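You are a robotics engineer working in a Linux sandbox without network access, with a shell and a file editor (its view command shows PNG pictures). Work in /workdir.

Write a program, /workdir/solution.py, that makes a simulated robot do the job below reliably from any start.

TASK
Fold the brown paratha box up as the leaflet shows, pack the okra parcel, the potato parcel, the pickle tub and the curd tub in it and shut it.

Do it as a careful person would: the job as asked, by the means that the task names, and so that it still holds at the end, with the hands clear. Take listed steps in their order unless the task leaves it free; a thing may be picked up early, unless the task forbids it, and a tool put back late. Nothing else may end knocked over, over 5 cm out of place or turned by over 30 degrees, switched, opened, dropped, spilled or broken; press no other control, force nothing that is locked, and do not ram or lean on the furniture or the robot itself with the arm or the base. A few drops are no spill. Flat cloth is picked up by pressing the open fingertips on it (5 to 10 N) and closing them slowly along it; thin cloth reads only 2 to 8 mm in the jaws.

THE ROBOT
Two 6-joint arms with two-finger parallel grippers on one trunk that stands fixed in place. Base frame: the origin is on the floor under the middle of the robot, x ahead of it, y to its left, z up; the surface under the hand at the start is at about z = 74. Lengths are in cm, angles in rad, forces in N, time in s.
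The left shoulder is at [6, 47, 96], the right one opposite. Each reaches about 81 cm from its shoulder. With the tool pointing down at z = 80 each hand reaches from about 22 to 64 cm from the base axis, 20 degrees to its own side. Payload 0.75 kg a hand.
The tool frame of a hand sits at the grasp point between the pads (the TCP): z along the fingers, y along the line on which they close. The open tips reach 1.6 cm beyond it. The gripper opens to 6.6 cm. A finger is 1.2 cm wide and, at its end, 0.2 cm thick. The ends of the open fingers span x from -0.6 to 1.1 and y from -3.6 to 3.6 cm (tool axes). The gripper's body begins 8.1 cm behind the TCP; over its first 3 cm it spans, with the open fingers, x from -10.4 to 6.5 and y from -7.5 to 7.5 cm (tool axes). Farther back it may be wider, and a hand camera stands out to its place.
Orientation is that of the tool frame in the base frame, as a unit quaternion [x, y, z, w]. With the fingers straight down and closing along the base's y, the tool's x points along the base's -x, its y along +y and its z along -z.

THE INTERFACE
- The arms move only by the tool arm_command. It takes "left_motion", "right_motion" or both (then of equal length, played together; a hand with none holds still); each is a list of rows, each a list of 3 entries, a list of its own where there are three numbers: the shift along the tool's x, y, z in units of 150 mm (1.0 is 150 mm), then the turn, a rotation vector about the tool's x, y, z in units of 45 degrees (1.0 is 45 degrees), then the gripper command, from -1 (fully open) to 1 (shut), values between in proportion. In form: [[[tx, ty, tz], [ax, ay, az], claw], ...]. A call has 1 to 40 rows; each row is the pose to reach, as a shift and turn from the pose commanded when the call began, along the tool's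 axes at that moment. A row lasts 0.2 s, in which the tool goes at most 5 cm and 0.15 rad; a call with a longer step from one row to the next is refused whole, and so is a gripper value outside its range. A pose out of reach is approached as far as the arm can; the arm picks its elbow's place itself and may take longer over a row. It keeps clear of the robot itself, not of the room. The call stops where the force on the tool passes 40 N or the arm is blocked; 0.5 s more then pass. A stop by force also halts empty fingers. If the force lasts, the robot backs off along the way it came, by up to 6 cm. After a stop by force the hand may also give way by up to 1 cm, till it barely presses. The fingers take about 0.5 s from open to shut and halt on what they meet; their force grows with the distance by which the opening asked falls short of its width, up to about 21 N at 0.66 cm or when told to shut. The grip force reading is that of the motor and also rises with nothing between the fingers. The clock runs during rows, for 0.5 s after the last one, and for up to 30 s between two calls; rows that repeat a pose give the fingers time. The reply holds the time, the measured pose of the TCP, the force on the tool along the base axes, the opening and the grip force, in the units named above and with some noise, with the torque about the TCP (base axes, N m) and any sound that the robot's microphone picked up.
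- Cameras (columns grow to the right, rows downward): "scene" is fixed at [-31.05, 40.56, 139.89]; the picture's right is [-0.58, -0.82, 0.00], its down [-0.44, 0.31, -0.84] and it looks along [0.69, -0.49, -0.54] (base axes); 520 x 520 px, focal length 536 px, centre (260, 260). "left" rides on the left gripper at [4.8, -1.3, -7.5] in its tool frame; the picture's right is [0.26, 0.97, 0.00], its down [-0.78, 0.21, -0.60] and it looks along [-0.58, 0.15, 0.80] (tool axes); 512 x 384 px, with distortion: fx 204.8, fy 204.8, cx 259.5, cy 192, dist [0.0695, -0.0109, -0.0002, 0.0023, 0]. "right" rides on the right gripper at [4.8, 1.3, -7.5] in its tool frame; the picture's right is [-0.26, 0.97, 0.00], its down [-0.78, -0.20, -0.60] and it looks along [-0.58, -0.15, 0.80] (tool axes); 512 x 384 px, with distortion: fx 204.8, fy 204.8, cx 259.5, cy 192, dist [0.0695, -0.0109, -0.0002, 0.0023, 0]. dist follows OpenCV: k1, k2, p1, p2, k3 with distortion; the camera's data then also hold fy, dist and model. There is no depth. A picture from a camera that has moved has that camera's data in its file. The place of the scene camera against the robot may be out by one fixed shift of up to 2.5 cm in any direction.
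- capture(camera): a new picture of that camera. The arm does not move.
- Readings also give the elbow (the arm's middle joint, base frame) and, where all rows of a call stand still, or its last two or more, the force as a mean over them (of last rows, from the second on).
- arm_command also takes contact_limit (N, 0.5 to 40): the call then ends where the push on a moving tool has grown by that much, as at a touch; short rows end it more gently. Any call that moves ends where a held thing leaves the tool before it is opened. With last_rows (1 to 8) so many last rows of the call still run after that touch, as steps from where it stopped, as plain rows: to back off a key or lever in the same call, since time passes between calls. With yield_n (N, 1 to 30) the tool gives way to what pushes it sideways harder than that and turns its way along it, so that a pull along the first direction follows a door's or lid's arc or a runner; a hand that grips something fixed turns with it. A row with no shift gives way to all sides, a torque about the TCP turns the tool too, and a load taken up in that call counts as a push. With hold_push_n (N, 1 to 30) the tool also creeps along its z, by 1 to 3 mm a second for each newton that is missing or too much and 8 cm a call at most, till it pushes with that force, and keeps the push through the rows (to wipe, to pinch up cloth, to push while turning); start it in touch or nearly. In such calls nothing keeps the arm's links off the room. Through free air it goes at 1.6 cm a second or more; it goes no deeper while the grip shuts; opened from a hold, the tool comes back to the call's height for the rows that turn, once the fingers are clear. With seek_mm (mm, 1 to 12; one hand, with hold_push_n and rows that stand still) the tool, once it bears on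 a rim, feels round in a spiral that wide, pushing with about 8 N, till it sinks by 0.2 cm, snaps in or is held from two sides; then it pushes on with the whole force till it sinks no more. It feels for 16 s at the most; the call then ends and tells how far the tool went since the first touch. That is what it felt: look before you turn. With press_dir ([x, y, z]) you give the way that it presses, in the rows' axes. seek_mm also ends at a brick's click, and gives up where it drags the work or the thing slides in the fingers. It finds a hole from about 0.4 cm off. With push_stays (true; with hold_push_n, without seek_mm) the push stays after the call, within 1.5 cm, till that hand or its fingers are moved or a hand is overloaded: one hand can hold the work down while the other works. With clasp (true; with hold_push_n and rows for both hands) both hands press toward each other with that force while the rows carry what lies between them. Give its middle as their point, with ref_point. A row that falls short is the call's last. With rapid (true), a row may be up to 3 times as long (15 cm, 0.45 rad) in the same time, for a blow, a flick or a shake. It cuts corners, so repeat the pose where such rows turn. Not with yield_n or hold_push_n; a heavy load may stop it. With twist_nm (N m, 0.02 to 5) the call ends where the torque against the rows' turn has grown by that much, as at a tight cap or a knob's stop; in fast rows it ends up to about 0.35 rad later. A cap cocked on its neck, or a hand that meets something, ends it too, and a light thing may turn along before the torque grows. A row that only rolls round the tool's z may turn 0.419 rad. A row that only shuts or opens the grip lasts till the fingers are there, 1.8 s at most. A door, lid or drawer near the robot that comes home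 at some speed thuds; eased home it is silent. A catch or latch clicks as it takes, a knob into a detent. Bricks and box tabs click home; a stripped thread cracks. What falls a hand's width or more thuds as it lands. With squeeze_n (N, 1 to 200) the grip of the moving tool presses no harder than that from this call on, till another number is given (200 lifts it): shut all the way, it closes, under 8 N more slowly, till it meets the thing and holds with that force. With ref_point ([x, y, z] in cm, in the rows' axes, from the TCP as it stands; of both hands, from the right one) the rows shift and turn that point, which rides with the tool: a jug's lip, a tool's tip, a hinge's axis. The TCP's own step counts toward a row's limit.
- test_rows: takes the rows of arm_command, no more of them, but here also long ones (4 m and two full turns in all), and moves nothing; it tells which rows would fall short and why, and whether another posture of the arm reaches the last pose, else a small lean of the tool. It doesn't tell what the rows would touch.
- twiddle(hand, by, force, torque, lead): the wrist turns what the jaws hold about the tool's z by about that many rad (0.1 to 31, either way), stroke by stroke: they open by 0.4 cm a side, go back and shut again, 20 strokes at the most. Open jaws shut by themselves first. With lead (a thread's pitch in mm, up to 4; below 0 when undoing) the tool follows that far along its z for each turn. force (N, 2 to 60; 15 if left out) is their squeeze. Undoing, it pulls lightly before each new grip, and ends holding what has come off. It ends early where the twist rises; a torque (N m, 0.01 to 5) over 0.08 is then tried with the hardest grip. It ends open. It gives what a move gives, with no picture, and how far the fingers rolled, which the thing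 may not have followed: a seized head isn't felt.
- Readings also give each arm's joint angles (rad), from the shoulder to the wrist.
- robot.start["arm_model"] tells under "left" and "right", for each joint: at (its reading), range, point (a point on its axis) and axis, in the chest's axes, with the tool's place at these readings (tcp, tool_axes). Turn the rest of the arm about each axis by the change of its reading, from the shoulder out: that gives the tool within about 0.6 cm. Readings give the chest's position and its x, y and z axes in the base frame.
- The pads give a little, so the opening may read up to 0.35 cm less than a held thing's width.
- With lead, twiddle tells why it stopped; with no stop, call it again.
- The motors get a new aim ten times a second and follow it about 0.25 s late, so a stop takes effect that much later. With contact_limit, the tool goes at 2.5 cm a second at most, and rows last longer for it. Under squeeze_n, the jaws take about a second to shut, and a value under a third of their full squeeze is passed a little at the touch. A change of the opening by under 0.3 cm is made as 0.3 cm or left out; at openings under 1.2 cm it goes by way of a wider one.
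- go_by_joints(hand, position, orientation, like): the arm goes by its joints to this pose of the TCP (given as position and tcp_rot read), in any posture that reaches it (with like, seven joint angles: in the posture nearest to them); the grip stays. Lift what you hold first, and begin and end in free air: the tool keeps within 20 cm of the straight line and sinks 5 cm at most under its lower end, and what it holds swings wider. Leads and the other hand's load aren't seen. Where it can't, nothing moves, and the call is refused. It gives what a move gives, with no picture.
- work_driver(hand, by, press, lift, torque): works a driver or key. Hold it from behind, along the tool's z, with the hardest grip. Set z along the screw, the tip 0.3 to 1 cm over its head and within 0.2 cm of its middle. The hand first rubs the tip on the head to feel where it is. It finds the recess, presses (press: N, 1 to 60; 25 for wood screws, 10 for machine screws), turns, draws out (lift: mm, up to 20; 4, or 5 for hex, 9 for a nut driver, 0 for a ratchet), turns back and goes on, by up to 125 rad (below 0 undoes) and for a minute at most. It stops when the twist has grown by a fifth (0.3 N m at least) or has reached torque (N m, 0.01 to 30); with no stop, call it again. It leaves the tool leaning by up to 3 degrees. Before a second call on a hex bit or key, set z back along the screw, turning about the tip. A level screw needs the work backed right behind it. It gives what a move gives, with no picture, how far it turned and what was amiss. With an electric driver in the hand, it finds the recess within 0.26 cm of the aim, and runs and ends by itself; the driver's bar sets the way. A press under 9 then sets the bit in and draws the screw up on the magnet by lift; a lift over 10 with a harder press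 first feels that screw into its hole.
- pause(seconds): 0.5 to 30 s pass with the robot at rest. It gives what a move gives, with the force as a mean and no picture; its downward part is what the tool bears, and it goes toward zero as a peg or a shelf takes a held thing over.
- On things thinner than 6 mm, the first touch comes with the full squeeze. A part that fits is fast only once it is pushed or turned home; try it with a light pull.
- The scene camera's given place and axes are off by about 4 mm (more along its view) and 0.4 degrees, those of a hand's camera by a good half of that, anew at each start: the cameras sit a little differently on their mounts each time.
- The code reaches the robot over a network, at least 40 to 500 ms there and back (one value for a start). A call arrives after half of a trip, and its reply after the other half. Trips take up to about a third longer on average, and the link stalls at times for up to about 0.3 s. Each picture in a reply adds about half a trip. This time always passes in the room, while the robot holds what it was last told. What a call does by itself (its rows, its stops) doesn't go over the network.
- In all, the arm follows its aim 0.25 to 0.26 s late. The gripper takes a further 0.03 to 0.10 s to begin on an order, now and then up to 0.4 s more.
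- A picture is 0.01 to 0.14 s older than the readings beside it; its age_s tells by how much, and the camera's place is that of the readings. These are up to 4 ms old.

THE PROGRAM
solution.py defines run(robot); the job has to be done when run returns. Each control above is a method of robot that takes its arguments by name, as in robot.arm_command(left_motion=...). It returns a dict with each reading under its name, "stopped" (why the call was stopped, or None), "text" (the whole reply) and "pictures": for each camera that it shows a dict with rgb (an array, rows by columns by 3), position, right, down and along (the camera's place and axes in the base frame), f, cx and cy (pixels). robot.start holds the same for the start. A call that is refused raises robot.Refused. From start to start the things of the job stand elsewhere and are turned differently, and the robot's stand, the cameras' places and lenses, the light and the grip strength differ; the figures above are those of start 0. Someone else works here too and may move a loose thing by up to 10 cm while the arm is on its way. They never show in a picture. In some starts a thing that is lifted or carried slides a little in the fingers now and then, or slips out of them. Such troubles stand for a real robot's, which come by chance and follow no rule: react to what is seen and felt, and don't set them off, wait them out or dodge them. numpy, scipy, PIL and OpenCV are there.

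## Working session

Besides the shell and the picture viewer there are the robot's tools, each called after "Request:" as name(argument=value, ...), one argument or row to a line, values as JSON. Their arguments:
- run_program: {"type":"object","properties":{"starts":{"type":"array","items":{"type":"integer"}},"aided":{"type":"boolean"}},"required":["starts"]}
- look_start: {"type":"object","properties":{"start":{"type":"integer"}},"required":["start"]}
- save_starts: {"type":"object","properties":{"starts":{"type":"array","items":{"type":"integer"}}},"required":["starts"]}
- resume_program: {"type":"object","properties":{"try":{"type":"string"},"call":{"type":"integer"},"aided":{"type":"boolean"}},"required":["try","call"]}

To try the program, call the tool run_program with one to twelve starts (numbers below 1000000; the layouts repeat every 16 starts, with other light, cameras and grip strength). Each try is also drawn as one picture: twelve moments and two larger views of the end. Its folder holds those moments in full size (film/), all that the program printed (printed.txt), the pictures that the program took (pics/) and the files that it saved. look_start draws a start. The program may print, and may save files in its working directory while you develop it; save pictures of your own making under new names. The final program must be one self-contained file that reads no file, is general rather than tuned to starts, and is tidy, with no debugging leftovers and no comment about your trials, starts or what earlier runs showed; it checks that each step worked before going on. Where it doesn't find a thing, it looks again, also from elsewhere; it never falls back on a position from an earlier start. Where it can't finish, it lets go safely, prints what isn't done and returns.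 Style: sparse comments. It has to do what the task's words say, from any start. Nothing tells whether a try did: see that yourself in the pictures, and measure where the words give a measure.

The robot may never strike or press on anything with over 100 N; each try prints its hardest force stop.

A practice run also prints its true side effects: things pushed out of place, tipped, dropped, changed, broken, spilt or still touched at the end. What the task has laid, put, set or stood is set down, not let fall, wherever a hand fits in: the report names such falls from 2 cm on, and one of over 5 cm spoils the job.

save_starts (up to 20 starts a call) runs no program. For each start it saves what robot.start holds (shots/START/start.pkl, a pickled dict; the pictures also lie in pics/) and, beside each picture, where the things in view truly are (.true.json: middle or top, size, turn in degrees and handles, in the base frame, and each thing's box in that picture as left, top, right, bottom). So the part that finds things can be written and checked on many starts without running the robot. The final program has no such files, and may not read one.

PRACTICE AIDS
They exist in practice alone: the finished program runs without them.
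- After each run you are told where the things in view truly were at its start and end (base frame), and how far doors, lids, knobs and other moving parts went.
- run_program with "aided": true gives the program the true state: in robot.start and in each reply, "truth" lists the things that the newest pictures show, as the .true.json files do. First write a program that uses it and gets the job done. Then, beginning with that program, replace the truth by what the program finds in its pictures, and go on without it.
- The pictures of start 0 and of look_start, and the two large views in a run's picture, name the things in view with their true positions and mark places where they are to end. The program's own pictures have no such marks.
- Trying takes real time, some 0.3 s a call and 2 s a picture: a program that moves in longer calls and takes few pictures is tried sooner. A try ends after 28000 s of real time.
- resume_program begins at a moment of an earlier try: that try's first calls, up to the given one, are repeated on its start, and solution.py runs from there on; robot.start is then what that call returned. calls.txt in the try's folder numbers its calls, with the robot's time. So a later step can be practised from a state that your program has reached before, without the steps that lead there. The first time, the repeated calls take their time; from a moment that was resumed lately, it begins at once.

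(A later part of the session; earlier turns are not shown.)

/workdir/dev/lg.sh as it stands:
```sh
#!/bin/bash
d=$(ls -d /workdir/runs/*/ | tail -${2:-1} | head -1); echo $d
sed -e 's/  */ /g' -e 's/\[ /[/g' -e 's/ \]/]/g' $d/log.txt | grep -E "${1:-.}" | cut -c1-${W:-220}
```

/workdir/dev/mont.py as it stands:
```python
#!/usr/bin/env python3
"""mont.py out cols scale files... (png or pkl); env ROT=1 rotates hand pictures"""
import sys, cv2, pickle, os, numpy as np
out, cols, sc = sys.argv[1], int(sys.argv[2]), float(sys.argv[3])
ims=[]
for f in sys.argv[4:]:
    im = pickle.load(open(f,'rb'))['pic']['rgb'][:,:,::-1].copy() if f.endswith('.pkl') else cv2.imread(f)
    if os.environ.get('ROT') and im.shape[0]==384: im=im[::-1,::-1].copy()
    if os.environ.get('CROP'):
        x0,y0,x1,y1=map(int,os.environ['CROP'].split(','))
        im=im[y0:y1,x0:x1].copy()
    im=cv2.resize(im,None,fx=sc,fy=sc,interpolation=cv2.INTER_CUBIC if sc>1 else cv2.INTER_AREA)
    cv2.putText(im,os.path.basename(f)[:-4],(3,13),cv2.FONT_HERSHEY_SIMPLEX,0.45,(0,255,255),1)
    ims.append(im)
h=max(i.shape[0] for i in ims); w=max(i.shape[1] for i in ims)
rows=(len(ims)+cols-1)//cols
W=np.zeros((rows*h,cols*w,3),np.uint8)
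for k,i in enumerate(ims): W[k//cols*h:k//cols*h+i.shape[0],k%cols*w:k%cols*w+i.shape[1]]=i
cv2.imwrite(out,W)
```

```bash
cd /workdir/dev; W=210 ./lg.sh '^T|stroke|STATE|stopped|reach'
```

```text
/workdir/runs/035_start1/
144 STATE [41.7, -27.0, 74.1] 180.0 0 {'right side': 82.2, 'right front ear': -4.7, 'left side': 80.8, 'left front ear': -15.0, 'right lid wing': 1.2, 'right back ear': -4.7}
T 148 [0.08 0.37] [6.53 0.86] L4 g 6.46 0.0 flap 0.8 [-2.2 -2.3 2.3] M-2 off 0.0 179.0 
T 149 [0.06 0.15] [6.5 0.64] L4 g 6.46 0.0 flap 0.7 [-0.7 0.2 13.5] M-42 off 0.0 178.0 
T 150 [0.03 0.17] [6.08 0.6] L4 g 6.11 0.1 flap 14.5 [-1.9 -0.6 14.4] M-44 off 0.0 178.0 
T 151 [0.36 0.18] [5.48 0.57] L4 g 5.18 0.1 flap 41.8 [1.4 3. 18.2] M-47 off 0.0 177.0 
T 152 [0.27 0.17] [3.96 0.47] L5 g 3.74 0.0 flap 80.9 [1.5 3.1 11.7] M-2 off 0.0 177.0 
T 153 [0.21 0.19] [2.26 0.35] L4 g 2.08 0.1 flap 111.4 [2.9 3.4 10.8] M-2 off 0.0 177.0 
T 154 [0.03 0.19] [0.41 0.22] L4 g 0.42 26.1 flap 142.7 [0.8 -0.5 14.5] M39 off 0.0 169.0 
T 155 [0.18 0.15] [6.35 0.56] L4 g 6.18 1.3 flap 75.2 [-8.9 -8. 16.2] M-51 off 0.0 170.0 
157 STATE [40.6, -28.3, 74.1] 170.0 0 {'right side': 69.3, 'right front ear': 75.2, 'wall top': 0.6, 'left side': 80.7, 'left front ear': -14.9, 'right back ear': -4.7}
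T 160 [-0.14 0.21] [6.22 0.63] L4 g 6.37 0.1 flap -2.2 [-6.2 -1.9 13.2] M-17 off 0.0 172.0 
T 161 [-0.15 0.19] [6.18 0.61] L4 g 6.34 0.0 flap -2.5 [-5.9 -2.2 23.1] M-61 off 0.0 172.0 
T 162 [-0.19 0.19] [5.79 0.6] L4 g 6.05 0.0 flap 12.8 [-3.4 -0.2 22.8] M-48 off 0.0 172.0 
T 163 [-0.14 0.16] [5.18 0.52] L4 g 5.38 0.0 flap 51.8 [-2.3 -2.6 22.9] M-49 off 0.0 172.0 
T 164 [0.09 0.19] [3.92 0.46] L4 g 3.87 0.1 flap 85.6 [-1.7 -3.6 20.8] M-44 off 0.0 172.0 
T 165 [0.36 0.18] [2.44 0.35] L4 g 2.11 0.1 flap 125.9 [-0.8 -1.4 21.4] M-16 off 0.0 172.0 
T 166 [0.05 0.21] [0.82 0.27] L4 g 0.86 23.0 flap 144.6 [3.5 0.3 13.6] M50 off 0.0 -174.0 
T 167 [0.39 0.22] [6.58 0.73] L5 g 6.21 0.4 flap 79.4 [-0.6 2. 5.2] M-26 off 0.0 -175.0 
169 STATE [39.8, -27.0, 74.1] -175.0 0 {'right side': 65.6, 'right front ear': 74.3, 'left side': 80.5, 'left back ear': -14.5, 'right lid wing': 1.4, 'right back ear': 79.4, 'left lid wing': 0.5}
170 STATE [39.8, -27.0, 74.1] -175.0 0 {'right side': 65.6, 'right front ear': 74.3, 'left side': 80.5, 'left back ear': -14.5, 'right lid wing': 1.4, 'right back ear': 79.4, 'left lid wing': 0.5}
180 STATE [37.1, -26.6, 74.1] 179.0 0 {'right side': 65.8, 'right front ear': 74.3, 'left side': 82.2, 'left front ear': -11.0, 'left back ear': -14.5}
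T 183 [-0.15 0.17] [6.33 0.63] L4 g 6.5 1.2 flap -1.7 [0. -1.6 11.] M-54 off 0.0 180.0 
T 184 [-0.15 0.15] [6.33 0.62] L4 g 6.5 0.3 flap -1.9 [-1.3 -2.4 22.7] M-69 off 0.0 180.0 
T 185 [-0.12 0.16] [6. 0.6] L4 g 6.18 0.1 flap 15.2 [0.6 -0.4 22.1] M-68 off 0.0 180.0 
T 186 [-0.09 0.15] [4.97 0.57] L5 g 5.12 0.0 flap 53.3 [1.3 1.3 15.4] M-46 off 0.0 180.0 
T 187 [0.01 0.17] [3.74 0.48] L5 g 3.78 0.0 flap 82.4 [0.9 2. 15.1] M-22 off 0.0 180.0 
T 188 [0.05 0.15] [2.13 0.32] L5 g 2.11 0.0 flap 108.5 [4.2 3.8 15.1] M-11 off 0.0 180.0 
T 189 [-0.06 0.14] [0.56 0.2] L5 g 0.67 18.2 flap 129.6 [-4.2 -2.5 22.] M83 off 0.0 -172.0 
T 190 [0.08 0.19] [6.2 0.69] L5 g 6.14 0.4 flap 68.9 [0.5 -3.5 7.5] M-30 off 0.0 -172.0 
192 STATE [38.6, -27.5, 74.1] -172.0 0 {'right side': 66.0, 'right front ear': 74.2, 'left side': 73.1, 'left front ear': 68.9, 'left back ear': -10.9}
T 194 [-0.08 0.17] [6.34 0.57] L4 g 6.43 0.3 flap -6.6 [-2.2 0.5 10.9] M-34 off 0.0 -174.0 
T 195 [-0.08 0.15] [6.31 0.55] L4 g 6.4 0.1 flap -6.7 [-1.8 -0.3 21.6] M-64 off 0.0 -174.0 
T 196 [-0.08 0.16] [5.93 0.54] L4 g 6.08 0.0 flap 13.8 [3.7 2.2 15.7] M-63 off 0.0 -174.0 
T 197 [-0.11 0.16] [5.08 0.5] L4 g 5.25 0.1 flap 51.7 [4.9 -1. 16.4] M-39 off 0.0 -174.0 
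T 198 [-0.08 0.16] [3.77 0.39] L3 g 3.9 0.0 flap 83.2 [0.8 0.3 17.] M-44 off 0.0 -174.0 
T 199 [-0.04 0.11] [2.04 0.25] L4 g 2.11 0.0 flap 117.4 [-9.6 -3.4 25.6] M-29 off 0.0 -174.0 
T 200 [-0.47 0.17] [0.22 0.21] L3 g 0.74 20.2 flap 141.5 [1.4 -0.1 19.1] M39 off 0.0 178.0 
T 201 [0.04 0.18] [6.17 0.56] L4 g 6.14 0.5 flap 76.4 [4.8 3.1 3.] M-21 off 0.0 179.0 
203 STATE [39.0, -26.7, 74.1] 179.0 0 {'right side': 66.2, 'left side': 66.0, 'left front ear': 68.3, 'left back ear': 76.4, 'right back ear': 78.9}
205 STATE [39.0, -26.7, 74.1] 179.0 0 {'right side': 66.2, 'left side': 66.0, 'left back ear': 76.4, 'right lid wing': 1.2, 'right back ear': 78.9, 'lid flap': 0.6}
```

```bash
cd /workdir/dev; W=300 ./lg.sh '^(14[7-9]|15[0-6]|18[3-9]|19[01]) ' | sed 's/.*|//'; ls ../runs/035_start1/*.pkl | tail -3; python3 mont.py ../v/m.png 2 1.6 ../runs/035_start1/p205*.pkl ../runs/035_start1/p203*.pkl
```

```text
/workdir/runs/035_start1/
 [41.7, -27.0, 74.1] 180.0 0 lfe=-15 ls=81 rbe=-5 rfe=-5 rs=82
 [42.3, -27.0, 74.1] 179.0 0 lfe=-15 ls=81 rbe=-5 rs=84
 [42.3, -27.0, 74.1] 178.0 0 lfe=-15 ls=81 rbe=-5 rs=84
 [42.3, -27.0, 74.1] 178.0 0 lfe=-15 ls=81 rbe=-5 rfe=14 rs=93
 [42.2, -27.2, 74.1] 177.0 0 lfe=-15 ls=81 rbe=-5 rfe=42 rs=91
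 [42.2, -27.2, 74.1] 177.0 0 lfe=-15 ls=81 rbe=-5 rfe=81 rs=83
 [42.2, -27.2, 74.1] 177.0 0 lfe=-15 ls=81 rbe=-5 rfe=111 rs=76
 [40.8, -28.1, 74.1] 169.0 0 lfe=-15 ls=81 rbe=-5 rfe=143 rs=72
 [40.5, -28.3, 74.1] 170.0 0 lfe=-15 ls=81 rbe=-5 rfe=75 rs=69
 [40.6, -28.3, 74.1] 170.0 0 lfe=-15 ls=81 rbe=-5 rfe=75 rs=69
 [37.1, -26.6, 74.1] 180.0 0 lbe=-14 lfe=-2 ls=84 rfe=74 rs=66
 [37.1, -26.6, 74.1] 180.0 0 lbe=-14 lfe=-2 ls=84 rfe=74 rs=66
 [37.1, -26.6, 74.1] 180.0 0 lbe=-14 lfe=15 ls=91 rfe=74 rs=66
 [37.1, -26.6, 74.1] 180.0 0 lbe=-14 lfe=53 ls=88 rbe=79 rfe=74 rs=66
 [37.1, -26.6, 74.1] 180.0 0 lbe=-14 lfe=82 ls=81 rbe=79 rfe=74 rs=66
 [37.1, -26.6, 74.1] 180.0 0 lbe=-14 lfe=108 ls=76 rbe=79 rfe=74 rs=66
 [38.6, -27.5, 74.1] -172.0 0 lbe=-12 lfe=130 ls=75 rbe=79 rfe=74 rs=66
 [38.7, -27.5, 74.1] -172.0 0 lbe=-11 lfe=69 ls=73 rfe=74 rs=66
 [38.6, -27.5, 74.1] -172.0 0 lbe=-11 lfe=69 ls=73 rfe=74 rs=66
../runs/035_start1/p203.pkl
../runs/035_start1/p205.pkl
../runs/035_start1/trace.pkl
```

View /workdir/v/m.png

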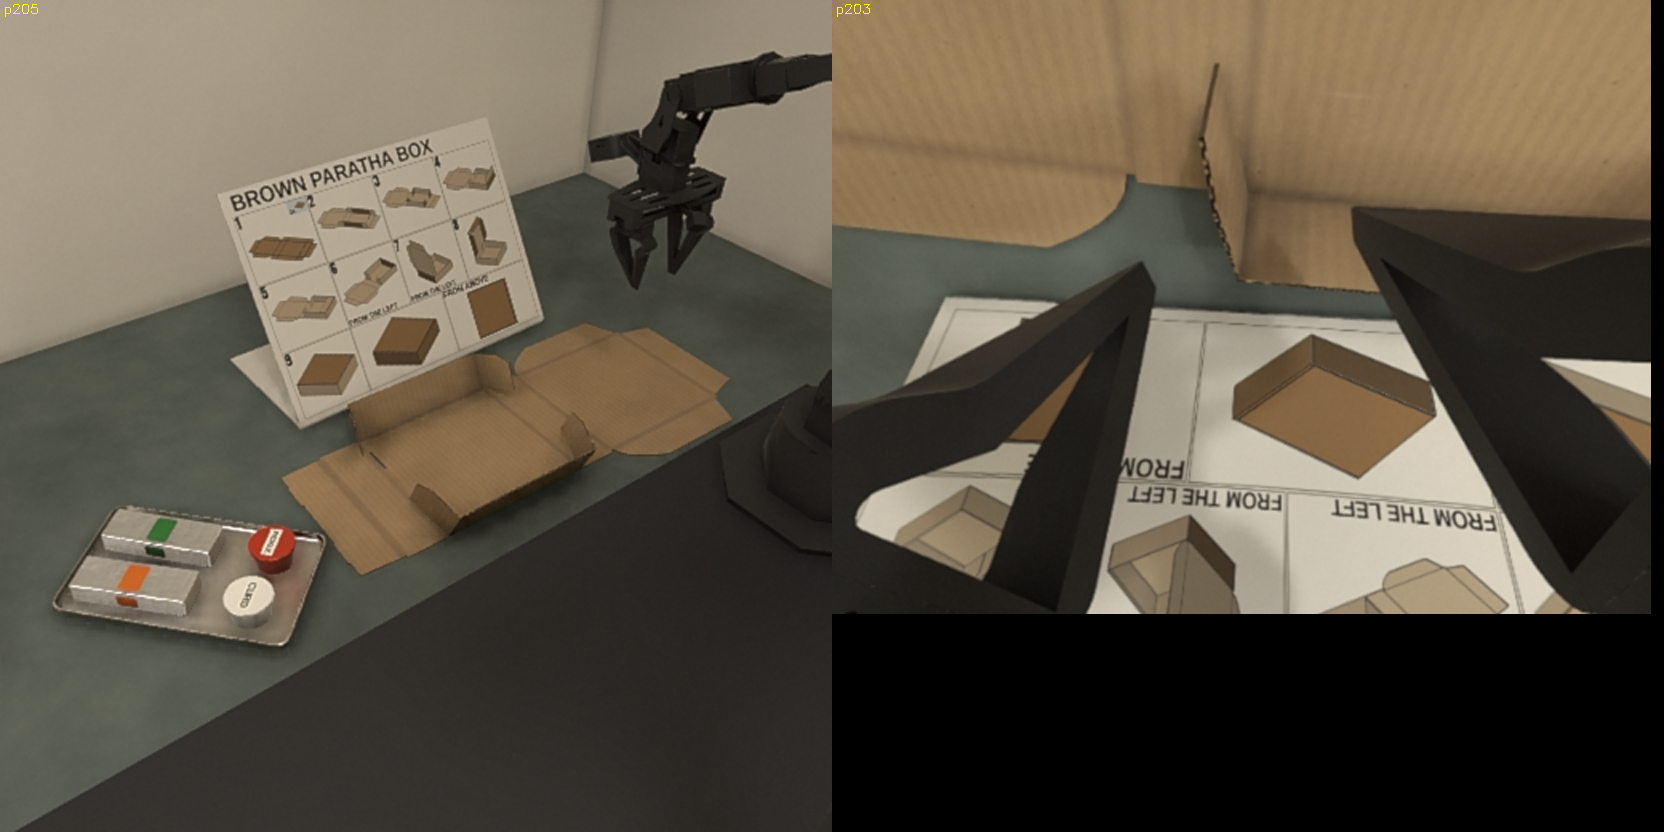

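```bash
cd /workdir; ls dev runs; cat dev/kin.py
```

```text
dev:
base0.py
bundle.py
cal1.pkl
cal1.py
cal2.pkl
cal2.py
cal3.py
crease.py
dbg.py
e1.py
e10.py
e11.py
e12.py
e13.py
e14.py
e15.py
e16.py
e17.py
e2.py
e3.py
e4.py
e5.py
e6.py
e7.py
e8.py
e9.py
fing.py
fold.py
fr.py
fr2.py
geo.py
kin.py
lg.sh
mk.sh
mont.py
rig.py
t1.py
t2.py
t3.py
t4.py
top.py
top2.py

runs:
002_start4
003_start1
004_start1
005_start1
006_start1
007_start1
008_start1
009_start1
010_start1
011_start1
012_start1
013_start1
014_start1
015_start1
016_start1
017_start1
018_start1
019_start1
019_start4
020_start1
021_start1
022_start1
023_start1
024_start1
025_start1
026_start1
027_start1
028_start1
029_start1
030_start1
031_start1
032_start1
033_start1
034_start1
035_start1
import math

import cv2
import numpy as np
from scipy.ndimage import gaussian_filter1d, map_coordinates
from scipy.optimize import least_squares
from scipy.spatial.transform import Rotation

HANDS = ("left", "right")
UP = np.array([0.0, 0.0, 1.0])
TABLE = 74.0
TIP = 1.6
FULL_GAP = 6.6


def vec(*v):
    return np.array(v, float)


def unit(v):
    v = np.asarray(v, float)
    return v / np.linalg.norm(v)


def rot(v):
    return cv2.Rodrigues(np.asarray(v, float).reshape(3, 1))[0]


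def rotvec(R):
    return Rotation.from_matrix(R).as_rotvec()


def rot_z(a):
    c, s = math.cos(a), math.sin(a)
    return np.array([[c, -s, 0], [s, c, 0], [0, 0, 1.0]])


def rot_y(a):
    c, s = math.cos(a), math.sin(a)
    return np.array([[c, 0, s], [0, 1.0, 0], [-s, 0, c]])


def wrap(a):
    return (a + math.pi) % (2 * math.pi) - math.pi


def axes(z, y):
    """Tool orientation with the fingers along z, closing as nearly as possible along y."""
    z = unit(z)
    y = unit(np.asarray(y, float) - z * np.dot(y, z))
    return np.column_stack([np.cross(y, z), y, z])


DOWN = axes(-UP, (0, 1, 0))


class Arm:
    """Kinematics of one arm; `error` holds joint offsets, base turn and shift, camera turn and shift."""

    USED = [0, 1, 3, 4, 5, 6]
    STIFFNESS = np.array([7000.0, 24000.0, 20000.0, 12000.0, 16000.0, 3000.0])

    def __init__(self, hand, start):
        model = start["arm_model"][hand]
        points = np.array(model["point"])
        self.sign = -1.0 if hand == "left" else 1.0
        self.shoulder = points[1] + np.round(start["chest position"], 1)
        self.upper = np.linalg.norm(points[3] - points[1])
        self.fore = np.linalg.norm(points[5] - points[3])
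        self.hand = np.linalg.norm(np.array(model["tcp"]) - points[5])
        elbow = points[3] - points[1]
        heading = self.sign * model["at"][0]
        reach = elbow[0] * math.cos(heading) + elbow[1] * math.sin(heading)
        self.crank = math.atan2(reach, elbow[2]) - model["at"][1]
        self.range = np.array(model["range"])[self.USED]
        self.error = np.zeros(18)

    def links(self, q):
        turn = rot_z(self.sign * q[0])
        elbow = self.shoulder + turn @ rot_y(q[1] + self.crank)[:, 2] * self.upper
        fore = turn @ rot_y(q[1] + q[2])
        wrist = elbow + fore[:, 2] * self.fore
        R = fore @ rot_z(self.sign * q[3]) @ rot_y(q[4]) @ rot_z(self.sign * q[5])
        return elbow, wrist, wrist + R[:, 2] * self.hand, R

    def forward(self, q):
        return self.links(q)[2:]

    def inverse(self, p, R, near=None):
        """Joint angles with the elbow up, and how far the pose lies beyond the reach."""
        d = p - R[:, 2] * self.hand - self.shoulder
        heading, flat, far = math.atan2(d[1], d[0]), math.hypot(d[0], d[1]), np.linalg.norm(d)
        beyond = far - (self.upper + self.fore)
        far = min(far, self.upper + self.fore - 1e-6)
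        slope = math.atan2(flat, d[2])
        inner = [math.acos(np.clip((a * a + far * far - b * b) / (2 * a * far), -1, 1))
                 for a, b in ((self.upper, self.fore), (self.fore, self.upper))]
        lift, fore = slope - inner[0] - self.crank, slope + inner[1]
        W = (rot_z(heading) @ rot_y(fore)).T @ R
        roll, bend = math.atan2(W[1, 2], W[0, 2]), math.acos(np.clip(W[2, 2], -1, 1))
        spin = math.atan2(W[2, 1], -W[2, 0])
        q = vec(self.sign * heading, lift, fore - lift, self.sign * roll, bend, self.sign * spin)
        if near is not None:
            flipped = np.r_[q[:3], q[3] + math.pi, -bend, q[5] + math.pi]
            options = [near + wrap(o - near) for o in (q, flipped)]
            q = min(options, key=lambda o: np.abs(o - near).sum())
        return q, beyond

    def give(self, q, force, at):
        """How far the soft joints must be driven past q to push with this force at a point of the tool."""
        p, R = self.forward(q)
        moved = [self.forward(q + d) for d in 1e-5 * np.eye(6)]
        return np.array([force @ (p1 - p + (R1 - R) @ at) for p1, R1 in moved]) / 1e-5 / self.STIFFNESS

    def true_pose(self, q, error=None):
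        e = self.error if error is None else error
        p, R = self.forward(q + e[:6])
        base = rot(e[6:9])
        return self.shoulder + base @ (p - self.shoulder) + e[9:12], base @ R

    def joints_for(self, p, R, near=None):
        e = self.error
        base = rot(e[6:9])
        q, beyond = self.inverse(self.shoulder + base.T @ (p - e[9:12] - self.shoulder), base.T @ R,
                                 None if near is None else near + e[:6])
        return q - e[:6], beyond

    def corrected(self, q, p, R, error=None):
        """The true place of a frame on the gripper that reads as (p, R) at joint angles q."""
        p0, R0 = self.forward(q)
        p1, R1 = self.true_pose(q, error)
        return p1 + R1 @ R0.T @ (p - p0), R1 @ R0.T @ R

    def camera(self, q, p, R, error=None):
        e = self.error if error is None else error
        p, R = self.corrected(q, p, R, e)
        return p + R @ e[15:18], R @ rot(e[12:15])
```

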